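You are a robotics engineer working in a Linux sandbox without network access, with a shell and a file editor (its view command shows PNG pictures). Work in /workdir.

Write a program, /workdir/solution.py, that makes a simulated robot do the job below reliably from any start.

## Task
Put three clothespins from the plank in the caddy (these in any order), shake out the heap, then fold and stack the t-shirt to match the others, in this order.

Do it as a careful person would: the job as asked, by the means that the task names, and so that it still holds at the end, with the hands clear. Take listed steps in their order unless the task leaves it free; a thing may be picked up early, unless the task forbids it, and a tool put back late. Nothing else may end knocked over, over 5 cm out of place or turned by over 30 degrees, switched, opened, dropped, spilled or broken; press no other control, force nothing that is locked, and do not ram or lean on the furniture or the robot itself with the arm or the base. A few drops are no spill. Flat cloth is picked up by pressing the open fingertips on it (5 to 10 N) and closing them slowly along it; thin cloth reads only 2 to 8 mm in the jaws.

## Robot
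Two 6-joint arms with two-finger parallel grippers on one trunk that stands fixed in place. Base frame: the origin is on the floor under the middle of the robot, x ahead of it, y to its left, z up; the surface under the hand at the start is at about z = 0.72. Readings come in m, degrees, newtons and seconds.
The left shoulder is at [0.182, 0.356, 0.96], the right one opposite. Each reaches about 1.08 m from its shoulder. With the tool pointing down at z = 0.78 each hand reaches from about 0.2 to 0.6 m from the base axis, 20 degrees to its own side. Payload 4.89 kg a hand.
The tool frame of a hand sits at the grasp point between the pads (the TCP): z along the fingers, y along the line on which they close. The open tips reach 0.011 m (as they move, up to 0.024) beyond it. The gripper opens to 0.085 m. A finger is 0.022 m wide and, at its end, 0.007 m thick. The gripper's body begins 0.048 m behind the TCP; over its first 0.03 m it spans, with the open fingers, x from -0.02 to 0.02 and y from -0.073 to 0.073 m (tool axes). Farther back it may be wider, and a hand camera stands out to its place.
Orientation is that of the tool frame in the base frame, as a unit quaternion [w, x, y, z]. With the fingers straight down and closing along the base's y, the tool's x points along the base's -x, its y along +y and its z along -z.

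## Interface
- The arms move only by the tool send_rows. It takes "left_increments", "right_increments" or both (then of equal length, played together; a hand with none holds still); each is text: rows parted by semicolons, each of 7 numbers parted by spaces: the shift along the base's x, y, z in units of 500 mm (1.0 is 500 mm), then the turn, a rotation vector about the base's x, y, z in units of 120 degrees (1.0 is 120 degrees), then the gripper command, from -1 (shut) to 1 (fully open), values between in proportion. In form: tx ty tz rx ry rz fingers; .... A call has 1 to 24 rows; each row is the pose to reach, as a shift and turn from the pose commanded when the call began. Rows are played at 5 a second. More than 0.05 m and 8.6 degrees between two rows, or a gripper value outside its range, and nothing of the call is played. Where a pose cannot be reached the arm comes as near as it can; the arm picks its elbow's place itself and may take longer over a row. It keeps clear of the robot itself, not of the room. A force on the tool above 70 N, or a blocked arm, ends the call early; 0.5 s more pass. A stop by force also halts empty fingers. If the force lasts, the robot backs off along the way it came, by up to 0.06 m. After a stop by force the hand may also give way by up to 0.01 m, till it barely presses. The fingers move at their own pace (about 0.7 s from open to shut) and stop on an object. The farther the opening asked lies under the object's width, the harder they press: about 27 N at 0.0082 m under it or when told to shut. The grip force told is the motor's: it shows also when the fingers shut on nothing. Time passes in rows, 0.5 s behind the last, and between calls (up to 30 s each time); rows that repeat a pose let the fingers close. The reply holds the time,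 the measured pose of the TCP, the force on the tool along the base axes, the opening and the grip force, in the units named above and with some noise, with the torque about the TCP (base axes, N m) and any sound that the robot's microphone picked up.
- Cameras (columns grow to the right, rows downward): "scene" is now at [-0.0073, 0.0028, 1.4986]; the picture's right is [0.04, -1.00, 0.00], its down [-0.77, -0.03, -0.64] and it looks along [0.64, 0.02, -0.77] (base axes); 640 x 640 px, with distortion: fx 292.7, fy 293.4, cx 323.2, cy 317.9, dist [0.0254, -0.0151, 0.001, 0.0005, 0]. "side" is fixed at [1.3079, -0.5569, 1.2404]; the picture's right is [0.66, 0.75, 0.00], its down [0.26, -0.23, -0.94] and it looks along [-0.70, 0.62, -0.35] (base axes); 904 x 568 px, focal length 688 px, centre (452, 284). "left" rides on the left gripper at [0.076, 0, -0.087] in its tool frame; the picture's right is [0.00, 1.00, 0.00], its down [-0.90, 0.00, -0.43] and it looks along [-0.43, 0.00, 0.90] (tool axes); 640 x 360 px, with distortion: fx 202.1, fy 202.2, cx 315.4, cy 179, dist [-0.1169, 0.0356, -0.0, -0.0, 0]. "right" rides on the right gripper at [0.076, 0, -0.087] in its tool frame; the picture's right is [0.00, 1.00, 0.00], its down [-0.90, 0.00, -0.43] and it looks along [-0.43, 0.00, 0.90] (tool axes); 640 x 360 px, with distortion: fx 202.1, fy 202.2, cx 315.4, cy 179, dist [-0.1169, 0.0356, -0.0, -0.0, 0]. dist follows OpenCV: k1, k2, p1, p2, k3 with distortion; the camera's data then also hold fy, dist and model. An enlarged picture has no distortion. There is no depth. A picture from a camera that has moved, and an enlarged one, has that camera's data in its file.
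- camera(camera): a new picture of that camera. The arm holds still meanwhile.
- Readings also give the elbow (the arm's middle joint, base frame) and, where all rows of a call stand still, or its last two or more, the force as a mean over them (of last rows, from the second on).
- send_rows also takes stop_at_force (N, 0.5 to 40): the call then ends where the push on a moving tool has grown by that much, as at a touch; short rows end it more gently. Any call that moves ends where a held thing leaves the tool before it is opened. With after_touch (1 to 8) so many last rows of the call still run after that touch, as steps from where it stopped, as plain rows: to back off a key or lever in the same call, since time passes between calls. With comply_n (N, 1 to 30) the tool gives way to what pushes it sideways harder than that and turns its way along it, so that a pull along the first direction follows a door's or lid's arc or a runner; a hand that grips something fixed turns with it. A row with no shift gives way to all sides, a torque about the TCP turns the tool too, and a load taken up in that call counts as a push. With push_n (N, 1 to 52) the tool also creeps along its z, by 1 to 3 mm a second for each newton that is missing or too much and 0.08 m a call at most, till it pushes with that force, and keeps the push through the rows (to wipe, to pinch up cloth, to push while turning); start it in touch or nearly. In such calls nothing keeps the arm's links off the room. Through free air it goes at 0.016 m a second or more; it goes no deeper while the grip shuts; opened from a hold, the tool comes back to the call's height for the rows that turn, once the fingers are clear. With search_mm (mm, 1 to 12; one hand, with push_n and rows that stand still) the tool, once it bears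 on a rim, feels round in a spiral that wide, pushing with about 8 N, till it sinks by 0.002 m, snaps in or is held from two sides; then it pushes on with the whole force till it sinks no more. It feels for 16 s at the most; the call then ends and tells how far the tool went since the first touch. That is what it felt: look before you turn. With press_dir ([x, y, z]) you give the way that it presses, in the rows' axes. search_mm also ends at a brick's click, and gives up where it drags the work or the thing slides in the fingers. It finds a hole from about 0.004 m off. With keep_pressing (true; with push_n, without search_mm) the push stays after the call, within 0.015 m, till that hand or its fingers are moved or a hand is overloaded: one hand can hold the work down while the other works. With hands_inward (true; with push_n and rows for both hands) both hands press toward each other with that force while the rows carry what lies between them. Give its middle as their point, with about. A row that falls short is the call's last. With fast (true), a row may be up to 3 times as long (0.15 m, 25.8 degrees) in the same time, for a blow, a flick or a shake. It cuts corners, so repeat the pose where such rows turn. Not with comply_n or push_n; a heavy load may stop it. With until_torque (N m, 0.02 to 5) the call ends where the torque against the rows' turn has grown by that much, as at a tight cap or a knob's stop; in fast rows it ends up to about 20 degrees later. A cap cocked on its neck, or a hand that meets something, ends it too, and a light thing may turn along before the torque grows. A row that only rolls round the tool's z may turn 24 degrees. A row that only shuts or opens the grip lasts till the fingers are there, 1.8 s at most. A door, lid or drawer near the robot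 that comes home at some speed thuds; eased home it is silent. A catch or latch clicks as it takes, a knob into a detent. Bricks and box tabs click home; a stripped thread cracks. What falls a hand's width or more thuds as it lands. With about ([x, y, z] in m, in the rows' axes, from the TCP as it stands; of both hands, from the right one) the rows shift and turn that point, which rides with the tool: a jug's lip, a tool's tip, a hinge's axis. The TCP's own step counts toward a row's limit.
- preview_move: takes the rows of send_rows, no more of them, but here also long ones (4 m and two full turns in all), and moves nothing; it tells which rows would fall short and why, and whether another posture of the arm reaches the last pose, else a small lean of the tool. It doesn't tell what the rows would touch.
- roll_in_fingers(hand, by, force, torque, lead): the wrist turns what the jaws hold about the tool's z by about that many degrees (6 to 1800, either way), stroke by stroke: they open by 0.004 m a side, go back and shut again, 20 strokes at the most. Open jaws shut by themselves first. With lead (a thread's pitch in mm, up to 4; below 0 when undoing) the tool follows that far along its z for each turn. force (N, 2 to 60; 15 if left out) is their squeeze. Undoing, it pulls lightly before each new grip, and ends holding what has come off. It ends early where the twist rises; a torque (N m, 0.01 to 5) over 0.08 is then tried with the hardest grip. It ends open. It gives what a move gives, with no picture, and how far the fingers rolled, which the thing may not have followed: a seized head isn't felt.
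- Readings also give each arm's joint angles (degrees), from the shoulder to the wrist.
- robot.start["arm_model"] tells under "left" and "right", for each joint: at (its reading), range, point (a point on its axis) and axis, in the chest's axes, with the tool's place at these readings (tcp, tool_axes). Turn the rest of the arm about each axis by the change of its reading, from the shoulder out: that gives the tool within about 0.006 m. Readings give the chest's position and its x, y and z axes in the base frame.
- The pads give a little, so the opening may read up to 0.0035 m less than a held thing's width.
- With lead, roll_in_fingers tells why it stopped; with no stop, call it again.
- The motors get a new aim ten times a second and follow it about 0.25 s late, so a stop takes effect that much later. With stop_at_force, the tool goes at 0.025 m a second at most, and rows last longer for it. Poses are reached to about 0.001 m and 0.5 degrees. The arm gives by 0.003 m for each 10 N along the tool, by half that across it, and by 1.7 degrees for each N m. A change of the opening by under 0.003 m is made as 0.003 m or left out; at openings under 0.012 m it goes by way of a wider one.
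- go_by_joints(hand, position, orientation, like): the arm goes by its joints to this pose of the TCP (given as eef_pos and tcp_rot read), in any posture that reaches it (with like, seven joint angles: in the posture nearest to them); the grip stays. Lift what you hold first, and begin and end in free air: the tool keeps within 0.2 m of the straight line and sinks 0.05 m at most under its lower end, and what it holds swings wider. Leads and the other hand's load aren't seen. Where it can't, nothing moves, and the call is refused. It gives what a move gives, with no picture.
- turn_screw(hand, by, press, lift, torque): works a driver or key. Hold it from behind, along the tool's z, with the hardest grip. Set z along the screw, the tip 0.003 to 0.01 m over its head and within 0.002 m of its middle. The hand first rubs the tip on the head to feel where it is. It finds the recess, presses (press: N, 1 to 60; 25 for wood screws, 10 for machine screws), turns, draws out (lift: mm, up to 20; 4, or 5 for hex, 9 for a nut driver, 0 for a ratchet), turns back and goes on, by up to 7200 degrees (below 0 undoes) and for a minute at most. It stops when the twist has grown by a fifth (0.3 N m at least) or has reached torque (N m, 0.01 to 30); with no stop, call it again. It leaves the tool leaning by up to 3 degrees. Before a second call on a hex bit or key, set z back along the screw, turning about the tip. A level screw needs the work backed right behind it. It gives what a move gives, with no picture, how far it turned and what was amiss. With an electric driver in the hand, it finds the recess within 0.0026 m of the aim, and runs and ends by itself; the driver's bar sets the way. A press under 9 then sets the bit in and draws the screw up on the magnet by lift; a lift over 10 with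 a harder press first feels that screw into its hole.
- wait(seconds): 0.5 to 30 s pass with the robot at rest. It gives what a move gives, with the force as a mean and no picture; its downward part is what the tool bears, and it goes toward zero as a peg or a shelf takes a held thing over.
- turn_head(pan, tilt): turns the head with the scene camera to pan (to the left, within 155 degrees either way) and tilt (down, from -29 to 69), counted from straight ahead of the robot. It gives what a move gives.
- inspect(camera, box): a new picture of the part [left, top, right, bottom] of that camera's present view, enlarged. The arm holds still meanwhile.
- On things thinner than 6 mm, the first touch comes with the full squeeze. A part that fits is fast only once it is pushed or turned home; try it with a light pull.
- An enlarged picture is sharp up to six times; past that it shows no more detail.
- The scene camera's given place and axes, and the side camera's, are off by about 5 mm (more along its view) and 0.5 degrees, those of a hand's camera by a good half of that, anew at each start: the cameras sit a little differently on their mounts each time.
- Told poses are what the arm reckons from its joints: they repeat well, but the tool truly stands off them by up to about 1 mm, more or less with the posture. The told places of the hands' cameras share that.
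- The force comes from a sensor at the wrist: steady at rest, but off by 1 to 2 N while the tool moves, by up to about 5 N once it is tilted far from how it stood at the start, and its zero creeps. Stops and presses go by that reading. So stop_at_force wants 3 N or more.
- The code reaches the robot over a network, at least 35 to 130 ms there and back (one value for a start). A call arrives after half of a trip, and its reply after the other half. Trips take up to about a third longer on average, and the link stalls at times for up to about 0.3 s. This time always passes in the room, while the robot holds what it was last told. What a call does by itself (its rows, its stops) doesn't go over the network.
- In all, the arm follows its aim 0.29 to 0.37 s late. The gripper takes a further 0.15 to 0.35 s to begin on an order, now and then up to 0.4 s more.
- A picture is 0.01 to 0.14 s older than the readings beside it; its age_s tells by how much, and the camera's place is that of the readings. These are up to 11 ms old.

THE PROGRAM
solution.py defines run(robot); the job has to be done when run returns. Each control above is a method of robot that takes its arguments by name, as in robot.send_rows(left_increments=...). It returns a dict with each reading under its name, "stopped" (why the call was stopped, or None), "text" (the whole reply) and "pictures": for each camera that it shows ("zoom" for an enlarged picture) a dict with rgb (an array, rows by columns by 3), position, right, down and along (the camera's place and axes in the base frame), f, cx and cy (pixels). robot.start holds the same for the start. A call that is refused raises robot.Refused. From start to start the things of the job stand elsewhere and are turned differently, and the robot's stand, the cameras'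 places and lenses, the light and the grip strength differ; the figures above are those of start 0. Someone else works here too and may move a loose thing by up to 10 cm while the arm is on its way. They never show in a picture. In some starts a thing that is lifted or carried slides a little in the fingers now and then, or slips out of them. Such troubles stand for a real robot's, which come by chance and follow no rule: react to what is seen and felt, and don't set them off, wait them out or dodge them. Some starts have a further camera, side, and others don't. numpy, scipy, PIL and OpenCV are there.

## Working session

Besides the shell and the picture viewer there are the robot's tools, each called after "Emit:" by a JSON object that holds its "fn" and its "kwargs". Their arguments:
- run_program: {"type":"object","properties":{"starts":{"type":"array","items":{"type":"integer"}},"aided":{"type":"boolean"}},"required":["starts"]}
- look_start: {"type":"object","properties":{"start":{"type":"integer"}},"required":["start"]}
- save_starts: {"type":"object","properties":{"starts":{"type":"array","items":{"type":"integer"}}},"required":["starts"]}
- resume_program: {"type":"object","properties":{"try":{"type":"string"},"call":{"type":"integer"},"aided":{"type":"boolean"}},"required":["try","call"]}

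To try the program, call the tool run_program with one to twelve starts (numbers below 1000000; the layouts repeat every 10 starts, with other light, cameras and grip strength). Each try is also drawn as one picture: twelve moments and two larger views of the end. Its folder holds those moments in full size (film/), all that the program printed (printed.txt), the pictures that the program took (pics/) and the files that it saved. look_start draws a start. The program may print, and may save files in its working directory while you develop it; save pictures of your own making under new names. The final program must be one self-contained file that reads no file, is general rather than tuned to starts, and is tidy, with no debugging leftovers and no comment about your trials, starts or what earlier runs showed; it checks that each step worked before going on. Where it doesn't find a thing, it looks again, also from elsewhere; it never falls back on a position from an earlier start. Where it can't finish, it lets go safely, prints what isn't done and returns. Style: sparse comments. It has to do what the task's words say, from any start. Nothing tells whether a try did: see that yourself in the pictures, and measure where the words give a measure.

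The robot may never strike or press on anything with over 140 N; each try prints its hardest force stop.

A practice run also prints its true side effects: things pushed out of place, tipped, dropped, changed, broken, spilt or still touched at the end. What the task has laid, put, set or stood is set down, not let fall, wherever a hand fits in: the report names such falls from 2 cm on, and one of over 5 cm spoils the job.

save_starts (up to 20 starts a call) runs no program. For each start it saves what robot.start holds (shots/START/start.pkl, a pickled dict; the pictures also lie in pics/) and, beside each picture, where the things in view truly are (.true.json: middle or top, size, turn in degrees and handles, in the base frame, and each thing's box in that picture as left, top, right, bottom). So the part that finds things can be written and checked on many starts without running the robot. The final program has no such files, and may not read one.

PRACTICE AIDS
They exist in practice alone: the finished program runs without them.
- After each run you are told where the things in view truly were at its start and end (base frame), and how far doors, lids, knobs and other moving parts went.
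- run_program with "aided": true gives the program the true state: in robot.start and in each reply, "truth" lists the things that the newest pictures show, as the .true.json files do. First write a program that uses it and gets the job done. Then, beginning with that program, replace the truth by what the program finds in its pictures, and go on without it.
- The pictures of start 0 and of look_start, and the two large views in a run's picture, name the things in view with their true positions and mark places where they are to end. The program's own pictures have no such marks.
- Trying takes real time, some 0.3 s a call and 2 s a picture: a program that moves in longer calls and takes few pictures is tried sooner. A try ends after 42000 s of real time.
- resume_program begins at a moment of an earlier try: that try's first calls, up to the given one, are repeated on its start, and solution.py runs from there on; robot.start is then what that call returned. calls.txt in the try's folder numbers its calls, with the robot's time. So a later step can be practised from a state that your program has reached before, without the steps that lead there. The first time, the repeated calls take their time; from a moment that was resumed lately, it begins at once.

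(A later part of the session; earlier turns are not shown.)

```bash
cd /workdir && cat src/b_see.py src/c_scene.py
```

```text
def project(picture, points):
    offset = points - np.array(picture['position'])
    depth = np.maximum(offset @ np.array(picture['along']), 1e-3)
    x, y = offset @ np.array(picture['right']) / depth, offset @ np.array(picture['down']) / depth
    if picture.get('dist') is not None:
        k1, k2, p1, p2, k3 = picture['dist']
        r2 = np.minimum(x * x + y * y, 6)
        scale = 1 + r2 * (k1 + r2 * (k2 + r2 * k3))
        x, y = x * scale + 2 * p1 * x * y + p2 * (r2 + 2 * x * x), y * scale + p1 * (r2 + 2 * y * y) + 2 * p2 * x * y
    return np.stack([picture['f'] * x + picture['cx'], picture.get('fy', picture['f']) * y + picture['cy']], -1)


def ratio(colours, a, b):
    return np.log((colours[..., a] + 4) / (colours[..., b] + 4))


def disc(size):
    return cv2.getStructuringElement(cv2.MORPH_ELLIPSE, (size | 1, size | 1))


def morph(mask, operation, size):
    return cv2.morphologyEx(mask.astype(np.uint8), operation, disc(int(size))) > 0


def blobs(mask, least):
    """Connected parts of at least so many cells, the largest first."""
    count, labels, stats, _ = cv2.connectedComponentsWithStats(mask.astype(np.uint8))
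    order = sorted(range(1, count), key=lambda i: -stats[i, cv2.CC_STAT_AREA])
    return [labels == i for i in order if stats[i, cv2.CC_STAT_AREA] >= least]


class Box:
    """A rectangle on the table, or an array of them."""

    def __init__(self, centre, yaw, length=0.0, width=0.0):
        self.centre, self.yaw, self.length, self.width = np.array(centre, float), yaw, length, width
        self.along = toward(yaw)
        self.across = left_of(self.along)

    def local(self, points):
        offset = points - self.centre
        return np.stack([dot(offset, self.along), dot(offset, self.across)], -1)

    def at(self, ahead, aside=0.0):
        return self.centre + np.asarray(ahead)[..., None] * self.along + np.asarray(aside)[..., None] * self.across

    def distance(self, points):
        """Below zero inside."""
        beyond = np.abs(self.local(points)) - [self.length / 2, self.width / 2]
        return norm(over(beyond)) + np.minimum(beyond.max(-1), 0)

    def rim(self, count=2):
        """Points round the outline, so many to a side."""
        steps = np.linspace(-1, 1, count)
        return np.array([self.at(a * self.length / 2, b * self.width / 2)
                         for a in steps for b in steps if max(abs(a), abs(b)) == 1])


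class Grid:
    """Cells over a box, for looking at pictures from straight above."""

    def __init__(self, box, cell, margin=0.0):
        self.box, self.cell, self.margin, self.yaw = box, cell, margin, box.yaw
        ahead, aside = (np.arange(-size / 2 - margin, size / 2 + margin, cell) for size in (box.length, box.width))
        self.xy = box.at(ahead[:, None], aside[None, :])

    def warp(self, picture, z):
        """The picture's colours on the cells at this height; black outside it."""
        pixels = np.clip(project(picture, at_height(self.xy, z)), -9, 9999).astype(np.float32)
        return cv2.remap(picture['rgb'], pixels[..., 0], pixels[..., 1], cv2.INTER_LINEAR).astype(np.float32)

    def match(self, layers, yaws, bias=0.0):
        """Best place and yaw for (image, template) layers, and its score."""
        best = (-np.inf, None)
        for yaw in yaws:
            response = bias
            for image, template in layers:
                size = len(template)
                turn = cv2.getRotationMatrix2D((size // 2, size // 2), float(yaw - self.yaw), 1)
                kernel = cv2.warpAffine(template, turn, (size, size))
                response = response + cv2.filter2D(image.astype(np.float32), -1, kernel, borderType=cv2.BORDER_CONSTANT)
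            cell = np.unravel_index(response.argmax(), response.shape)
            if response[cell] > best[0]:
                best = (response[cell], Box(self.xy[cell], float(yaw)))
        return best[1], best[0]


def mirrored(half):
    return np.array(half + [(ahead, -aside) for ahead, aside in half[::-1]])


def rectangle(length, width):
    return mirrored([(-length / 2, width / 2), (length / 2, width / 2)])


def inward(polygon, points):
    """How far points lie inside a polygon; below zero outside."""
    sides, offsets = np.roll(polygon, -1, 0) - polygon, points[..., None, :] - polygon
    share = np.clip(dot(offsets, sides) / dot(sides, sides), 0, 1)
    winding = wrap(np.roll(heading(offsets), 1, -1) - heading(offsets)).sum(-1)
    return norm(offsets - share[..., None] * sides).min(-1) * np.where(np.abs(winding) > 180, 1, -1)


def square_cells(radius, cell):
    steps = np.arange(-int(radius / cell), int(radius / cell) + 1) * cell
    return np.stack(np.meshgrid(steps, steps, indexing='ij'), -1)


def contrast(inside, outside):
    return (inside / inside.sum() - outside / outside.sum()).astype(np.float32)


def edge_template(polygon, cell, band):
    """Weighs a band inside the polygon's edge against one outside it."""
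    depth = inward(polygon, square_cells(norm(polygon).max() + band + cell, cell))
    weight = np.clip(depth / cell, -1, 1) * over(1 - np.abs(depth) / band)
    return contrast(over(weight), over(-weight))


def find_shape(feature, polygon, area, yaws, band=0.03, cell=0.002):
    """Fits a polygon to where feature(grid) is high, with its middle in the area; gives its frame and score."""
    radius, step = norm(polygon).max() + band, yaws[1] - yaws[0]
    for size in (band / 4, cell):
        grid = Grid(area, size, radius)
        found, score = grid.match([(feature(grid), edge_template(polygon, size, band))], yaws, -9.0 * (area.distance(grid.xy) > size))
        area, yaws = Box(found.centre, 0.0, band, band), found.yaw + step * np.linspace(-0.75, 0.75, 13)
    found.length, found.width = np.ptp(polygon, axis=0)
    return found, score


def redness(colours):
    """1 on the shirts' cloth, 0 on wood, a half where nothing is seen."""
    red, lit = ratio(colours, 0, 1), colours[..., 0] > 45
    wood = np.percentile(red[lit], 20) if lit.any() else 0
    return np.where(lit, np.clip((red - wood - 0.19) / 0.2, 0, 1), 0.5)


def blueness(colours):
    return np.clip((ratio(colours, 2, 0) - 0.1) / 0.25, 0, 1)


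def yellowness(colours):
    """High on the plank's wood, low on the table's, a half on anything else."""
    yellow = ratio(colours, 1, 2)
    wood = (redness(colours) < 0.4) & (blueness(colours) == 0)
    table = np.median(yellow[wood]) if wood.any() else 0
    return np.where(wood, np.clip((yellow - table) / 0.15, 0, 1), 0.5)


def tableness(colours):
    """High where it looks as in the grid's middle, or is a shirt; not a number where nothing is seen."""
    seen = morph(colours.sum(-1) > 0, cv2.MORPH_ERODE, 3)
    smooth = cv2.medianBlur(colours, 3)
    looks = np.dstack([np.log(smooth[..., 0] + 10) / 0.6, ratio(smooth, 0, 2) / 0.25])
    rows, columns = seen.shape
    middle = np.s_[rows // 3:2 * rows // 3, columns // 3:2 * columns // 3]
    wood = np.median(looks[middle][seen[middle]], 0) if seen[middle].any() else 0
    shirts = morph(morph(redness(colours) > 0.6, cv2.MORPH_OPEN, rows // 30), cv2.MORPH_DILATE, rows // 40)
    return np.where(seen, np.maximum(over(1 - norm(looks - wood)), 0.6 * shirts), np.nan)


FOLD, CREASE, PRINT_LENGTH = 0.188, 0.138, 0.205
SHIRT = mirrored([(-0.153, 0.02), (-0.171, 0.073), (-0.113, 0.19), (-0.033, 0.352), (0.103, 0.292), (0.096, 0.24), (0.468, 0.24)])
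HALF = np.minimum(SHIRT, [FOLD, 1])


def ink_of(colours, mask, cell):
    """How much darker than around it the cloth is where it is also less red, as lettering is and shadows are not."""
    cloth = morph(morph(mask, cv2.MORPH_CLOSE, 0.035 / cell), cv2.MORPH_ERODE, 0.015 / cell)
    usual = cv2.medianBlur(colours.astype(np.uint8), int(0.09 / cell) | 1).astype(np.float32)
    dark = 1 - colours[..., 0] / (usual[..., 0] + 1)
    return np.clip(dark / 0.3, 0, 1) * (cloth & (dark > 0.1) & (ratio(colours, 0, 1) < ratio(usual, 0, 1) - 0.02))


def find_print(grid, ink):
    """The frame of the line of lettering on the chest, either way up; None if it does not show."""
    cells = np.abs(square_cells(0.12, grid.cell))
    line = (cells[..., 0] < 0.014) & (cells[..., 1] < PRINT_LENGTH / 2)
    beside = (cells[..., 0] < 0.042) & (cells[..., 1] < PRINT_LENGTH / 2) & ~line
    frame, score = grid.match([(ink, contrast(line, beside))], np.arange(0, 180, 4))
    if score < 0.35:
        return None
    for _ in range(2):
        inside = (Box(frame.centre, frame.yaw, 0.036, PRINT_LENGTH + 0.03).distance(grid.xy) < 0) & (ink > 0)
        ahead, aside = frame.local(grid.xy[inside]).T
        slope, offset = np.polyfit(aside, ahead, 1, w=np.sqrt(ink[inside]))
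        middle = np.percentile(aside, [2, 98]).mean()
        frame = Box(frame.at(offset + slope * middle, middle), frame.yaw - np.degrees(slope))
    return frame


class Cloth:
    """The loose shirt as pictures show it. Its frame lies on the lettering and points to the hem."""

    def __init__(self, grid, pictures, z, free=True):
        self.grid, mask, ink = grid, False, 0
        for picture in pictures:
            colours = cv2.GaussianBlur(grid.warp(picture, z), (0, 0), 0.0024 / grid.cell)
            seen = morph(redness(colours) > 0.5, cv2.MORPH_OPEN, 3) & free
            mask, ink = mask | seen, np.maximum(ink, ink_of(colours, seen, grid.cell))
        parts = blobs(mask, 0.004 / grid.cell ** 2)
        if not parts:
            raise Trouble('the shirt is not in sight')
        self.mask = morph(parts[0], cv2.MORPH_CLOSE, 0.03 / grid.cell)
        self.points, self.chest = grid.xy[self.mask], find_print(grid, ink * self.mask)

    def overlap(self, frame, shape):
        inside, mask = inward(shape, frame.local(self.grid.xy[::3, ::3])) > 0, self.mask[::3, ::3]
        return (inside & mask).sum() / (inside | mask).sum()

    def pose(self):
        """The shirt's frame, which outline it has, and how well that fits."""
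        if self.chest:
            fits = [(Box(self.chest.centre, self.chest.yaw + turn), shape) for turn in (0, 180) for shape in (SHIRT, HALF)]
        else:
            coarse = Grid(self.grid.box, 4 * self.grid.cell, self.grid.margin)
            image = cv2.resize(self.mask.astype(np.float32), coarse.xy.shape[1::-1], interpolation=cv2.INTER_AREA)
            inside = inward(SHIRT, square_cells(0.53, coarse.cell)) > 0
            fits = [(coarse.match([(image - 0.3, inside.astype(np.float32))], np.arange(0, 360, 4))[0], SHIRT)]
        return max(((frame, shape, self.overlap(frame, shape)) for frame, shape in fits), key=lambda fit: fit[2])

    def ends(self, frame, axis, at, band=0.012):
        """Where the cloth begins and ends along one axis of a frame, at a place on the other."""
        local = frame.local(self.points)
        line = local[np.abs(local[:, 1 - axis] - at) < band, axis]
        return np.array([line.min(), line.max()]) if len(line) else np.zeros(2)

    def inset(self, xy, depth=0.018):
        """The nearest point that lies so deep within the cloth."""
        points = self.grid.xy[morph(self.mask, cv2.MORPH_ERODE, 2 * depth / self.grid.cell)]
        return points[norm(points - xy).argmin()] if len(points) else xy

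    def tip(self, scores):
        """The point with the highest score, and the way from it into the cloth."""
        tip = self.points[np.argsort(scores)[-6:]].mean(0)
        return tip, unit(self.points[norm(self.points - tip) < 0.07].mean(0) - tip)


TABLE = rectangle(0.83, 1.29)
PLANK, PLANK_Z = rectangle(0.32, 0.15), TABLE_Z + 0.014
PIN, PIN_HEIGHT = rectangle(0.08, 0.018), 0.016
CADDY, CADDY_Z = rectangle(0.135, 0.135), TABLE_Z + 0.045
PILE = mirrored([(-0.166, 0.04), (-0.178, 0.07), (-0.158, 0.095), (-0.146, 0.139), (0.176, 0.137)])
PILE_Z = TABLE_Z + 0.053
CLEAR_VIEW = [130, 0, 510, 212]


def seen_in(pictures, feature, z):
    return lambda grid: np.median([feature(grid.warp(picture, z)) for picture in pictures], 0)


def around(xy, size):
    return Box(xy, 0.0, 2 * size, 2 * size)


def find_table(pictures):
    def feature(grid):
        views = np.array([tableness(grid.warp(picture, TABLE_Z)) for picture in pictures])
        return np.nansum(views, 0) / np.maximum(np.isfinite(views).sum(0), 1)

    return find_shape(feature, TABLE, Box((0.68, 0), 0.0, 0.4, 1.2), np.arange(-8, 9, 2.0), 0.08, 0.005)


def find_pile(pictures, area, yaws=np.arange(-180, 180, 6.0), z=PILE_Z - 0.012):
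    """The pile's frame points from the collar to the fold."""
    return find_shape(seen_in(pictures, redness, z), PILE, area, yaws)


def find_plank(pictures, area):
    return find_shape(seen_in(pictures, yellowness, PLANK_Z), PLANK, area, np.arange(-90, 90, 6.0))


def find_caddy(pictures, area):
    return find_shape(seen_in(pictures, blueness, CADDY_Z), CADDY, area, np.arange(0, 90, 8.0), 0.02, 0.0015)


class Scene:
    """Where things are. The inner hand works at the pile's end of the table, the outer one at the heap's."""

    def __init__(self, rig):
        self.rig = rig
        for x, y, z in ((0.42, 0.3, 1.38), (0.5, 0.2, 1.3), (0.4, 0.45, 1.3)):
            rig.move({hand: to((x, y * SIDE[hand]), z, 0, (0, 0), OPEN) for hand in HANDS})
            pictures = [rig.picture(camera) for camera in (*HANDS, 'scene')]
            self.table, score = find_table(pictures)
            found = [find(pictures, self.table) for find in (find_pile, find_plank, find_caddy)]
            if min(score, *(score for _, score in found)) > 0.25:
                break
        else:
            raise Trouble('the table, pile, plank and caddy are not all in sight')
        self.pile, self.plank, self.caddy = (box for box, _ in found)
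        self.inner = 'left' if self.pile.centre[1] > self.table.centre[1] else 'right'
        self.outer, self.side = OTHER[self.inner], -SIDE[self.inner]
        self.near = self.table.centre[0] - self.table.length / 2
        self.end = self.table.centre[1] + self.side * self.table.width / 2
        self.bench = Box(self.table.at(0, -self.side * (self.table.width / 2 + 0.53)), self.table.yaw, 2.0, 1.0)
        self.board = self.pile
        self.clear([self.outer])
        self.see_pile(np.arange(-180, 180, 6.0))
        self.board = Box(self.pile.at(-0.008), self.pile.yaw, 0.37, 0.3)

    def rest(self, hand):
        return to((0.45, 0.55 * SIDE[hand]), 1.25, 0, (0, 0), OPEN)

    def clear(self, hands):
        """Takes these hands up and back to their sides."""
        self.rig.move({hand: to(z=max(self.rig.pose[hand][2], 0.9)) for hand in hands}, {hand: self.rest(hand) for hand in hands})

    def hover(self, hand, xy, height, yaw=None, gap=OPEN):
        """A pose from which the hand's camera has xy in the clear middle of its view."""
        yaw = heading(xy - AXIS[hand]) if yaw is None else yaw
        spot = xy + (0.05 - 0.1 * height) * toward(yaw)
        spans = np.maximum(reach(hand, spot) - np.arange(0, 0.3, 0.01), 0.3)
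        poses = within_reach(hand, to(AXIS[hand] + spans[:, None] * unit(spot - AXIS[hand]), TABLE_Z + height, yaw, (0, 0), gap))
        axes = finger_axis(poses[:, 4:6])
        return poses[norm(poses[:, :2] + height * axes[:, :2] / np.maximum(-axes[:, 2:], 0.1) - spot).argmin()]

    def look(self, hand, xy, height, yaw=None, gap=OPEN, box=None):
        self.rig.move(*self.rig.travel(hand, self.hover(hand, xy, height, yaw, gap)))
        return self.rig.picture(hand, box)

    def locate(self, name, find, height, least, **view):
        """Looks down on a thing; where it is not right below, looks from higher up and then again from close."""
        xy, up = getattr(self, name).centre, 0
        for attempt in range(7):
            picture = self.look(self.inner, xy, height + up, **view)
            box, score = find([picture], around(xy, 0.13 + up))
            if score > least and not up and norm(box.centre - xy) < 0.05:
                setattr(self, name, box)
                return box
            up = 0 if score > 0.6 * least and (up or score > least) else 0.12 + 0.03 * attempt
            xy = xy if up else box.centre
        raise Trouble('the %s is not in sight' % name)

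    def see_pile(self, turns=np.arange(-36, 37, 6.0), z=PILE_Z - 0.012):
        yaw = self.pile.yaw
        return self.locate('pile', lambda pictures, area: find_pile(pictures, area, yaw + turns, z), 0.44, 0.5)

    def see_caddy(self, **view):
        return self.locate('caddy', find_caddy, 0.2, 0.5, **view)

    def clash(self, hand, poses, **heights):
        """Cost of poses for the arm's reach, its wrist's turn and its nearness to things."""
        balls, twist = skeleton(hand, poses)
        balls = balls[..., 9:, :]
        gaps = [norm(balls[..., :2] - MAST) - 0.08 - balls[..., 3]]
        tops = {'table': TABLE_Z, 'plank': PLANK_Z, 'pile': PILE_Z, 'caddy': CADDY_Z, 'bench': 1.02} | heights
        for name, top in tops.items():
            gaps.append(np.hypot(over(getattr(self, name).distance(balls[..., :2])), over(balls[..., 2] - top)) - balls[..., 3])
        return (strain(hand, poses[..., :3], poses[..., 4:6]) + 10 * over(np.abs(twist) - 160) + 0.03 * np.abs(twist)
                + 4000 * over(0.012 - np.min(gaps, (0, -1))) + 3000 * over(0.28 - reach(hand, poses[..., :2])))
```

```bash
cd /workdir && cat src/d_pins.py
```

```text
def pin_templates(cell, side=(0.0, 0.0)):
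    """A pin lying flat and one on its edge: dark in its gaps, round it and on the side that the camera sees."""
    cells = square_cells(0.063, cell)
    top = inward(PIN, cells) + 0.0005
    flank = np.max([inward(PIN, cells - share * np.array(side)) for share in (0.5, 1)], 0) > 0
    ahead, aside = cells[..., 0], np.abs(cells[..., 1])
    gaps = (aside < 0.2 * (-0.01 - ahead)) | (aside + 0.7 * np.abs(ahead - 0.023) < 0.003)
    shadow = np.where(top < 0, np.maximum(flank, 0.8 * over(1 + top / 0.009)), 0)
    near, templates = top > -0.016, []
    for dark in (np.maximum(shadow, 0.8 * gaps * (top > 0)), shadow):
        centred = near * (dark - dark[near].mean())
        templates.append(np.float32(centred / over(centred).sum()))
    return templates


def darkness(colours, cell):
    grey = cv2.GaussianBlur(colours[..., :2].mean(-1), (0, 0), 0.5)
    usual = cv2.medianBlur(grey.astype(np.uint8), int(0.05 / cell) | 1) + 1.0
    return np.clip(1 - grey / usual, -0.05, 0.25)


def pin_shadows(scene, grid, pictures, z):
    """Darkness on the bare wood, as a mean of the pictures that see it."""
    total, count = 0, 0
    for picture in pictures:
        colours = grid.warp(picture, z)
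        hidden = (redness(colours) > 0.6) | (blueness(colours) > 0.5) | (colours[..., 0] < 0.6 * np.percentile(colours[..., 0], 85))
        clear = ~morph(morph(hidden, cv2.MORPH_OPEN, 0.025 / grid.cell), cv2.MORPH_DILATE, 0.02 / grid.cell)
        total, count = total + darkness(colours, grid.cell) * clear, count + clear
    wood = (scene.table.distance(grid.xy) < -0.012) & (scene.board.distance(grid.xy) > 0.025) & (scene.caddy.distance(grid.xy) > 0.008)
    return total / np.maximum(count, 1) * wood * np.where(np.abs(scene.plank.distance(grid.xy) - 0.002) < 0.004, 0.5, 1)


def find_pins(scene, pictures, area, most):
    """What looks most like pins in the area, the clearest first."""
    grid = Grid(area, 0.002, 0.06)
    dark, (flat, on_edge) = pin_shadows(scene, grid, pictures, TABLE_Z + 0.022), pin_templates(grid.cell)
    bias, pins = -9.0 * (area.distance(grid.xy) > 0), []
    for _ in range(most):
        pin, score = max(grid.match([(dark, flat)], np.arange(0, 360, 10), bias),
                         grid.match([(dark, on_edge)], np.arange(0, 180, 10), bias), key=lambda found: found[1])
        if score < 0.045:
            break
        pins.append(Box(pin.centre, pin.yaw, *np.ptp(PIN, axis=0)))
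        dark[pins[-1].distance(grid.xy) < 0.01] = 0
    return pins


def on_plank(scene, pin):
    return scene.plank.distance(pin.at(np.linspace(-0.036, 0.036, 7))).min() < -0.002


def fit_pin(scene, picture, pin):
    """A pin's exact place in a close picture, and how sure that is."""
    raised = 1 if scene.plank.distance(pin.centre) < 0 else 0.65 * on_plank(scene, pin)
    top = TABLE_Z + PIN_HEIGHT + raised * (PLANK_Z - TABLE_Z)
    camera = np.array(picture['position'])
    side = pin.local(camera[:2]) * PIN_HEIGHT / (camera[2] - top)
    grid = Grid(around(pin.centre, 0.085), 0.001)
    dark, bias = pin_shadows(scene, grid, [picture], top), -9.0 * (norm(grid.xy - pin.centre) > 0.02)
    found, score = max((grid.match([(dark, template)], pin.yaw + turn + np.arange(-12, 13, 3), bias)
                        for turn, sign in ((0, 1), (180, -1)) for template in pin_templates(grid.cell, sign * side)),
                       key=lambda fit: fit[1])
    return Box(found.centre, found.yaw, pin.length, pin.width), score


class Pins:
    """Gathers the pins into the caddy, and moves the caddy."""

    def __init__(self, rig, scene):
        self.rig, self.scene, self.hand = rig, scene, scene.inner
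        self.loose, self.lane_yaw = [], None

    def search(self, wide):
        """Looks over the plank and round it; a wide search has other views and takes in more of the table."""
        scene, hand = self.scene, self.hand
        spots = [(-0.24, 0.0), (0.0, 0.0), (0.17, 0.0)] if wide < 2 else list(itertools.product((-0.3, -0.05, 0.17), (0.2, -0.1)))
        yaw, pictures = 0 if wide == 1 else 90 * SIDE[hand], []
        for x, y in spots:
            xy = np.array([np.clip(scene.plank.centre[0] + x, scene.near + 0.1, scene.near + 0.72), scene.plank.centre[1] + scene.side * y])
            pictures.append(scene.look(hand, xy, 0.4, yaw, box=CLEAR_VIEW))
        plank, score = find_plank(pictures[1:2] if wide < 2 else pictures[2:4], around(scene.plank.centre, 0.12))
        if score > 0.35:
            scene.plank = plank
        area = Box((scene.table.centre[0], scene.plank.centre[1]), 0.0, scene.table.length, 0.9 if wide == 2 else 0.56)
        self.loose = find_pins(scene, pictures, area, 5 + wide)

    def grip_for(self, pin):
        """The hand's pose for a pin, and how far along the hand's x the pin's middle will then lie."""
        scene, hand = self.scene, self.hand
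        flip, skew, pitch, roll, shift, offset = combinations(
            (0, 180), (0, 15, -15, 30, -30, 45, -45), (0, 12, 22, 30, 36, -12, -22, -32, -42, -50, -57), (0, 10, -10),
            (0, 0.012, -0.012, 0.022, -0.022), (0, 0.005, -0.005))
        yaw = natural_yaw(hand, pin.yaw + flip + skew, pin.centre)
        grip = Box(pin.at(shift), yaw)
        grip.centre = grip.at(0, offset)
        gap = (pin.width + 0.022 * np.abs(sine(skew))) / sine(90 - skew) + 0.022
        fingers = np.array([grip.at(ahead, side * (gap / 2 + out)) for ahead in (-0.011, 0.011) for side in (1, -1) for out in (0, 0.008)])
        room = scene.plank.distance(fingers).min(0)
        cost = 0.6 * np.abs(skew) + 0.5 * np.abs(pitch) + 2 * np.abs(roll) + 500 * np.abs(shift) + 800 * np.abs(offset)
        if on_plank(scene, pin):
            level = np.where((room > 0.006) & (scene.plank.distance(pin.centre) > 0), TABLE_Z + 0.007, PLANK_Z)
        else:
            level, cost = TABLE_Z, cost + 5000 * over(0.007 - room)
        for other in [scene.board, scene.caddy] + [p for p in self.loose if norm(p.centre - pin.centre) > 0.018]:
            cost += 3000 * over(0.006 - other.distance(fingers).min(0))
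        z = level + 0.001 + 0.011 * np.abs(sine(pitch)) + (gap / 2 + 0.007) * np.abs(sine(roll)) / 2
        poses = to(grip.centre, z, yaw, grip.along * pitch[:, None] + grip.across * roll[:, None], gap)
        best = (cost + scene.clash(hand, poses)).argmin()
        return poses[best], -shift[best] * np.sign(toward(yaw[best]) @ pin.along)

    def pick(self, pin):
        """Looks close and takes the pin; gives where its middle is in the hand, or None."""
        rig, scene, hand = self.rig, self.scene, self.hand
        for aside in (0, 0.004, -0.004):
            picture = scene.look(hand, pin.centre, 0.24, box=CLEAR_VIEW)
            pin, score = fit_pin(scene, picture, pin)
            if score < 0.095:
                return None
            pose, middle = self.grip_for(pin)
            pose[:2] += aside * toward(pose[3] + 90)
            above = pose.copy()
            above[2] += 0.03
            rig.move(*rig.travel(hand, above))
            touched = rig.move({hand: pose, 'pace': 0.01}, touch=4)
            if not touched or rig.pose[hand][2] < pose[2] + 0.005:
                rig.move({hand: to(z=max(pose[2], rig.pose[hand][2] + 0.003 * touched), gap=pose[6])},
                         {hand: to(gap=0.022)}, {hand: to(gap=0), 'rows': 3})
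                if 0.009 < rig.gap(hand) < 0.026:
                    return middle
            rig.move({hand: to(gap=pose[6])}, {hand: to(z=above[2]), 'pace': FINE})
        return None

    def place(self, middle, lane):
        """Sets the held pin down on the caddy's floor."""
        rig, scene, hand = self.rig, self.scene, self.hand
        pitch = rig.pose[hand][4:6] @ toward(rig.pose[hand][3])
        for attempt in range(3):
            if self.lane_yaw is None:
                self.lane_yaw = scene.caddy.yaw
                self.lane_yaw += 90 * (abs(wrap(self.lane_yaw - heading(scene.caddy.centre - AXIS[hand]), 180)) > 45)
            caddy = scene.see_caddy(yaw=rig.nearest_yaw(hand, self.lane_yaw, scene.caddy.centre), gap=0)
            if not rig.holds(hand):
                raise Trouble('the pin has slipped')
            self.lane_yaw += wrap(caddy.yaw - self.lane_yaw, 90)
            yaw, lean = rig.nearest_yaw(hand, self.lane_yaw, caddy.centre), np.clip(pitch, -28, 28)
            xy = Box(caddy.centre, self.lane_yaw).at(0, lane * (1 - attempt / 2)) - middle * toward(yaw)
            floor = TABLE_Z + 0.005 + 0.011 * abs(sine(lean))
            rig.move(*rig.travel(hand, to(xy, CADDY_Z + 0.03, yaw, lean * toward(yaw))))
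            rig.move({hand: to(z=floor), 'pace': 0.01}, touch=4)
            if rig.pose[hand][2] < floor + 0.028:
                break
        rig.move({hand: to(gap=0.029), 'rows': 3}, {hand: to(z=CADDY_Z + 0.04), 'pace': 0.015})

    def count(self):
        """How many pins the caddy holds, by the wood that shows in it."""
        caddy = self.scene.see_caddy()
        grid = Grid(Box(caddy.centre, caddy.yaw, 0.15, 0.15), 0.001)
        colours = grid.warp(self.rig.picture(self.hand, CLEAR_VIEW), TABLE_Z + 0.02)
        wood = blobs(ratio(colours, 0, 2) > 0.05, 150)
        return int(round(sum(part.sum() for part in wood if caddy.distance(grid.xy[part]).max() < 0.002) / 1400))

    def gather(self, inside=0):
        rig, hand, searches = self.rig, self.hand, 0
        while inside < 3:
            if not self.loose:
                if searches == 6:
                    raise Trouble('only %d pins are in the caddy' % inside)
                self.search(searches % 3)
                searches += 1
                continue
            try:
                middle = self.pick(self.loose.pop(0))
                if middle is None:
                    continue
                self.place(middle, (0.027, -0.027, 0)[inside])
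            except Trouble:
                rig.move({hand: to(gap=0.04)})
                self.loose = []
            inside = self.count()
        self.loose = []

    def way_for_caddy(self, start, end):
        """A point to pass on the way that keeps the caddy clear of the pile, the pins and the table's edge."""
        scene = self.scene
        via = Grid(scene.table, 0.03).xy.reshape(-1, 2)
        share = np.linspace(0.15, 1, 8)[:, None, None]
        path = np.concatenate([start + share * (via - start), end + share * (via - end)])
        cost = norm(via - start) + norm(via - end) + 20 * over(scene.table.distance(path) + 0.08).sum(0)
        cost += 20 * over(0.29 - reach(self.hand, path)).sum(0) + 20 * over(0.11 - scene.pile.distance(path)).sum(0)
        for pin in self.loose:
            cost += (10 if on_plank(scene, pin) else 1) * over(0.1 - pin.distance(path)).sum(0)
        return via[cost.argmin()]

    def move_caddy(self, end, pace):
        """Carries the caddy by a wall, just off the table and without turning it."""
        rig, scene, hand = self.rig, self.scene, self.hand
        for _ in range(5):
            caddy = scene.see_caddy()
            if norm(caddy.centre - end) < 0.02:
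                return
            wall, flip = combinations(caddy.yaw + np.arange(0, 360, 90), (90, -90))
            offset = 0.0655 * toward(wall)
            yaw = natural_yaw(hand, wall + flip, caddy.centre + offset)
            poses, ends = (to(xy + offset, CADDY_Z - 0.018, yaw, (0, 0), 0.04) for xy in (caddy.centre, end))
            cost = scene.clash(hand, poses, caddy=0) + scene.clash(hand, ends, caddy=0)
            for thing in self.loose + [scene.plank, scene.pile]:
                cost += 500 * over(0.05 - thing.distance(poses[:, :2]))
            pose, offset = poses[cost.argmin()], offset[cost.argmin()]
            try:
                rig.move(*rig.travel(hand, to(pose[:2], CADDY_Z + 0.025, pose[3], (0, 0), 0.04)))
                if not rig.move({hand: pose, 'pace': 0.01}, touch=4):
                    rig.move({hand: to(gap=0.014), 'rows': 2}, {hand: to(gap=0), 'rows': 4})
                if rig.holds(hand):
                    rig.move({hand: to(z=pose[2] + 0.024), 'pace': 0.01},
                             {hand: to(self.way_for_caddy(caddy.centre, end) + offset), 'pace': pace}, {hand: to(end + offset), 'pace': pace})
                    rig.move({hand: to(z=pose[2] - 0.012), 'pace': 0.005}, touch=3)
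            except Trouble:
                pass
            scene.caddy = Box(rig.pose[hand][:2] - offset, caddy.yaw, caddy.length, caddy.width)
            rig.move({hand: to(gap=0.03), 'rows': 3}, {hand: to(z=CADDY_Z + 0.04), 'pace': 0.015})
        raise Trouble('the caddy does not get to its place')

    def parking_place(self, work):
        """A place for the caddy at the pile's end of the table, out of the way of the pile's place of work."""
        scene = self.scene
        xy = np.vstack([Grid(scene.table, 0.02).xy.reshape(-1, 2), scene.caddy.centre])
        span = reach(self.hand, xy)
        way = norm(xy - scene.caddy.centre)
        cost = scene.side * xy[:, 1] + 0.1 * way + 0.15 * (way > 0)
        cost += 10 * (over(scene.table.distance(xy) + 0.105) + over(0.19 - scene.bench.distance(xy)) + over(0.33 - span) + over(span - 0.88))
        for thing, room in [(scene.board, 0.12), (scene.plank, 0.11), (work, 0.135)] + [(pin, 0.13) for pin in self.loose]:
            cost += 10 * over(room - thing.distance(xy))
        return xy[cost.argmin()]
```

```bash
cd /workdir && cat src/e_line.py src/z_run.py
```

```text
# Pairs of points by which the shirt is held, in its own frame.
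SHOULDERS = [((-0.1, 0.17), (-0.1, -0.17))]
HEM = [((0.46, 0.23), (0.46, -0.23))]
FLANKS = [((0.46, s * 0.23), (0.08, s * 0.29)) for s in (1, -1)]
WAIST = [((FOLD, 0.22), (FOLD, -0.22))]
CREASES = [((-0.05, s * CREASE), (FOLD - 0.025, s * CREASE)) for s in (1, -1)]
PITCHES = np.array([0.0, 10, 19, 27, 34, -10, -20, -30, -40])

# How far short of their end and how high the hands are while they lay one side under and the chest over it.
DRAPE = [(-0.047, 0.555), (0.193, 0.331), (0.29, 0.293), (0.26, 0.287), (0.0, 0.022)]


def both_ways(pairs):
    return [np.array(pair)[::order] for pair in pairs for order in (1, -1)]


def line_through(left, right):
    """The line from the right hand to the left one."""
    return Box((left + right) / 2, wrap(heading(left - right) - 90) + 90, norm(left - right))


def held_line(frame, pair):
    return line_through(frame.at(*pair[0]), frame.at(*pair[1]))


def body_side(pair):
    """The side of the hands' line on which the shirt's chest lies."""
    return np.sign(line_through(*pair).local(0)[1])


def tips_of(line, back=0.0):
    return {hand: line.at(SIDE[hand] * line.length / 2, back) for hand in HANDS}


def awkward(line, limit, back=0.0):
    """Cost of having the hands at a line's ends: too far out, too close in, or one in the other arm's way."""
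    tips, cost, gaps, crossed = tips_of(line, back), 0, [], True
    for hand, tip in tips.items():
        span = reach(hand, tip)
        ahead, aside = np.moveaxis(Box(tip, heading(tip - AXIS[hand])).local(tips[OTHER[hand]]), -1, 0)
        gaps.append(np.hypot(over(ahead), aside))
        crossed = crossed & (SIDE[hand] * aside > 0)
        cost = cost + over(span - limit) + 8 * over(span - limit - 0.04) + 5 * over(0.36 - span) + 5 * over(0.28 - tip[..., 0])
    gap = np.minimum(*gaps) * np.where(crossed, -1, 1)
    return cost + 0.25 * over(0.18 - gap) + 5 * over(0.125 - gap)


def drape_cost(pile, pair):
    line = held_line(Box(pile.at(-0.011), pile.yaw), pair)
    return awkward(line, 0.965) + awkward(line, 1.02, 0.3 * body_side(pair))


def stop(line, z, back=0.0, pace=CARRY, roll=0.0):
    return np.array([*line.at(0, back), line.yaw, line.length, z, roll, pace])


def in_steps(stops, longest=0.3):
    """Adds stops where the line turns or goes far, so that the hands keep their distance."""
    steps = [stops[0]]
    for a, b in zip(stops, stops[1:]):
        count = int(max(abs(b[2] - a[2]) / 12, norm((b - a)[[0, 1, 4]]) / longest)) + 1
        steps += [np.append((a + (b - a) * k / count)[:6], b[6]) for k in range(1, count + 1)]
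    return np.array(steps)


def lifting(line, first):
    """The stops from a line on the table up to the height of the first stop of a lay."""
    return [stop(line, TABLE_Z), stop(line, TABLE_Z + 0.06, pace=0.03), stop(Box(line.centre, line.yaw, first[3]), first[4] - 0.06)]


def drape(pile, pair):
    """The hanging side drifts toward the collar, so it is set down a little nearer to the fold than the held one."""
    first, last = (held_line(Box(pile.at(ahead), pile.yaw), pair) for ahead in (-0.007, -0.013))
    first.length = last.length = first.length + 0.004
    side = body_side(pair)
    stops = [stop(first if back else last, PILE_Z - 0.005 + z, side * back, 0.04, 22 * side * (back == 0)) for back, z in DRAPE]
    return [stop(first, PILE_Z + 0.62, side * DRAPE[0][0])] + stops


def poses_at(hand, stops, pitch, flip):
    line, facing = Box(stops[:, :2], stops[:, 2], stops[:, 3]), -90 - 90 * SIDE[hand]
    tilt = pitch * toward(line.yaw + facing) + stops[:, 5:6] * line.across
    return to(tips_of(line)[hand], stops[:, 4], line.yaw + facing + flip, tilt)


def effort_of(scene, stops, flips=None):
    """How hard these stops and the way out are for the arms, and the lean and turn of each hand with which they are easiest."""
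    stops, costs, balls, styles = in_steps([*stops, stops[-1]], 0.17), [], [], []
    for hand in HANDS:
        style = np.stack(combinations(PITCHES, [flips[hand]] if flips else (0, 180 * SIDE[hand])), -1)
        wanted = np.array([poses_at(hand, stops, *each) for each in style])
        wanted[:, -1, :3] += 0.06 * UP - 0.05 * finger_axis(wanted[:, -1, 4:6])
        poses = within_reach(hand, wanted.reshape(-1, 7), 2.5).reshape(wanted.shape)
        forced = norm(poses[..., 4:6] - wanted[..., 4:6])
        cost = scene.clash(hand, poses).max(1) + np.abs(style) @ (0.4, 0.03) + 0.3 * forced.mean(1)
        cost += 12 * (forced * (stops[:, 4] < PLANK_Z + 0.001)).max(1)
        best = np.argsort(cost)[:12]
        costs.append(cost[best])
        styles.append(style[best])
        balls.append(skeleton(hand, poses[best])[0])
    gap = np.array([apart(left, balls[1]).min(1) for left in balls[0]])
    cost = costs[0][:, None] + costs[1] + 1000 * over(0.06 - gap) + 8000 * over(0.025 - gap)
    best = np.unravel_index(cost.argmin(), cost.shape)
    return cost.min(), {hand: style[index] for hand, style, index in zip(HANDS, styles, best)}


def varied(cost, boxes, count, shift, turn):
    """Indices of the cheapest boxes that lie this far, or are turned this much, from each other."""
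    for _ in range(count):
        best = cost.argmin()
        yield best
        cost = np.where(norm(boxes.centre - boxes.centre[best]) / shift + np.abs(boxes.yaw - boxes.yaw[best]) / turn < 1, np.inf, cost)


class Hands:
    """Takes cloth up, and moves both hands as the ends of one line so that the cloth between them stays spread."""

    def __init__(self, rig, scene):
        self.rig, self.scene = rig, scene
        self.style, self.depth = dict.fromkeys(HANDS, (0.0, 0.0)), 0.002

    def line(self):
        return line_through(*(self.rig.pose[hand][:2] for hand in HANDS))

    def flip(self, hand):
        """By how much the hand is turned from facing the other one, in half turns."""
        return 180 * np.round((self.rig.pose[hand][3] - self.line().yaw + 90 + 90 * SIDE[hand]) / 180)

    def legs(self, *stops):
        stops = in_steps([stop(self.line(), min(self.rig.pose[hand][2] for hand in HANDS)), *stops])[1:]
        poses = [poses_at(hand, stops, *self.style[hand]) for hand in HANDS]
        return [{'left': left, 'right': right, 'pace': pace} for left, right, pace in zip(*poses, stops[:, 6])]

    def level(self, xy):
        return PLANK_Z if self.scene.plank.distance(xy) < 0.028 else TABLE_Z

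    def pinch(self, poses, jaw, *before, sweep=0.0):
        """Presses the open fingertips on the cloth and shuts them along it; tells whether every hand has some."""
        def leg(up, shut, **options):
            return {hand: to(pose[:2] + shut * sweep, self.level(pose[:2]) - self.depth + 0.011 * sine(norm(pose[4:6])) + up,
                             pose[3], pose[4:6], (1 - shut) * jaw) for hand, pose in poses.items()} | options

        self.rig.move(*before, leg(0.09, 0), leg(0.045, 0), leg(0.018, 0), leg(0.006, 0), leg(0, 0, rows=2),
                      leg(0, 0.35), leg(0, 0.7), leg(0.001, 1 - 0.01 / jaw), leg(0.001, 1, rows=2))
        held = all(self.rig.holds(hand) for hand in poses)
        self.depth = 0.002 if held else min(self.depth + 0.0012, 0.0045)
        return held

    def pinch_line(self, place, jaw):
        poses = {hand: poses_at(hand, place[None], *self.style[hand])[0] for hand in HANDS}
        if not self.pinch(poses, jaw, *self.legs(np.append(place[:4], (TABLE_Z + 0.12, 0, TRAVEL)))):
            self.rig.move(*self.withdraw(HANDS, jaw))
            raise Trouble('the fingers get no hold of the cloth')

    def pinch_tip(self, hand, tip, way, jaw, slack):
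        """The hand follows the closing, so that the finger on the cloth stands still."""
        rig, xy = self.rig, tip + (jaw / 2 - 0.007) * way
        flip, turn, pitch = combinations((90, -90), np.arange(-slack, slack + 1, 5), PITCHES)
        yaw = natural_yaw(hand, heading(way) + flip + turn, xy)
        poses = to(xy, self.level(xy), yaw, pitch[:, None] * toward(yaw))
        gap = apart(skeleton(hand, poses)[0], skeleton(OTHER[hand], rig.sent[OTHER[hand]])[0])
        cost = self.scene.clash(hand, poses) + 0.7 * np.abs(turn) + np.abs(pitch) + 0.1 * np.abs(yaw - rig.pose[hand][3])
        cost += 4000 * over(0.04 - gap)
        if cost.min() > 300:
            raise Trouble('the cloth is out of reach')
        pose = poses[cost.argmin()]
        closing = toward(pose[3] + 90)
        return self.pinch({hand: pose}, jaw, sweep=closing * np.sign(closing @ way) * (jaw / 2 - 0.003))

    def withdraw(self, hands, gap=0.03):
        """The legs that open these hands and draw the fingers out of the cloth."""
        back = {hand: self.rig.pose[hand][:3] - 0.05 * finger_axis(self.rig.sent[hand][4:6]) for hand in hands}
        return [{hand: to(gap=gap) for hand in hands}, {hand: to(xyz[:2], xyz[2]) for hand, xyz in back.items()} | {'pace': FINE},
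                {hand: to(z=xyz[2] + 0.06) for hand, xyz in back.items()}]

    def shake(self, hands, z, stroke=0.08):
        """The legs of two sharp strokes down from z and back."""
        return [{hand: to(z=z - down) for hand in hands} for down in (stroke, 0, stroke, 0, 0)]

    def tauten(self, line, z, most):
        """Draws the hands apart until the cloth between them is just taut; gives that line."""
        def tension():
            return (self.rig.force('right') - self.rig.force('left'))[:2] @ line.along / 2

        self.style = {hand: (0, self.flip(hand)) for hand in HANDS}
        slack, step, line = tension(), 0.05, Box(line.centre, line.yaw, line.length)
        while line.length < most:
            line.length, step = line.length + step, 0.03
            self.rig.move(*self.legs(stop(line, z), stop(line, z)))
            pull = tension() - slack
            if pull > 1.2:
                line.length -= min(over(pull - 2.5) / 150, 0.04)
                break
        return line


def attempt(undone, what, step):
    try:
        step()
        return True
    except Trouble as trouble:
        undone.append('%s (%s)' % (what, trouble))
        return False


def do_job(rig, undone):
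    scene = Scene(rig)
    pins, pile, caddy_home = Pins(rig, scene), Pile(rig, scene), scene.caddy.centre

    def clear_pins():
        pins.search(0)
        pins.move_caddy(pins.parking_place(pile.work), 0.03)
        pins.gather()

    def return_caddy():
        pins.move_caddy(caddy_home, 0.008)
        if stacked:
            pins.gather(pins.count())

    stacked = attempt(undone, 'the clothespins, and so the shirt', clear_pins) \
        and attempt(undone, 'folding and stacking the shirt', Shirt(rig, scene, pile).do)
    attempt(undone, 'putting the pile back', lambda: pile.push_home(stacked))
    attempt(undone, 'putting the caddy back', return_caddy)
    scene.clear(HANDS)


def run(robot):
    undone = []
    attempt(undone, 'the job', lambda: do_job(Rig(robot), undone))
    print('Not done: ' + '; '.join(undone) if undone else 'The pins are in the caddy and the shirt is on its pile.')
```

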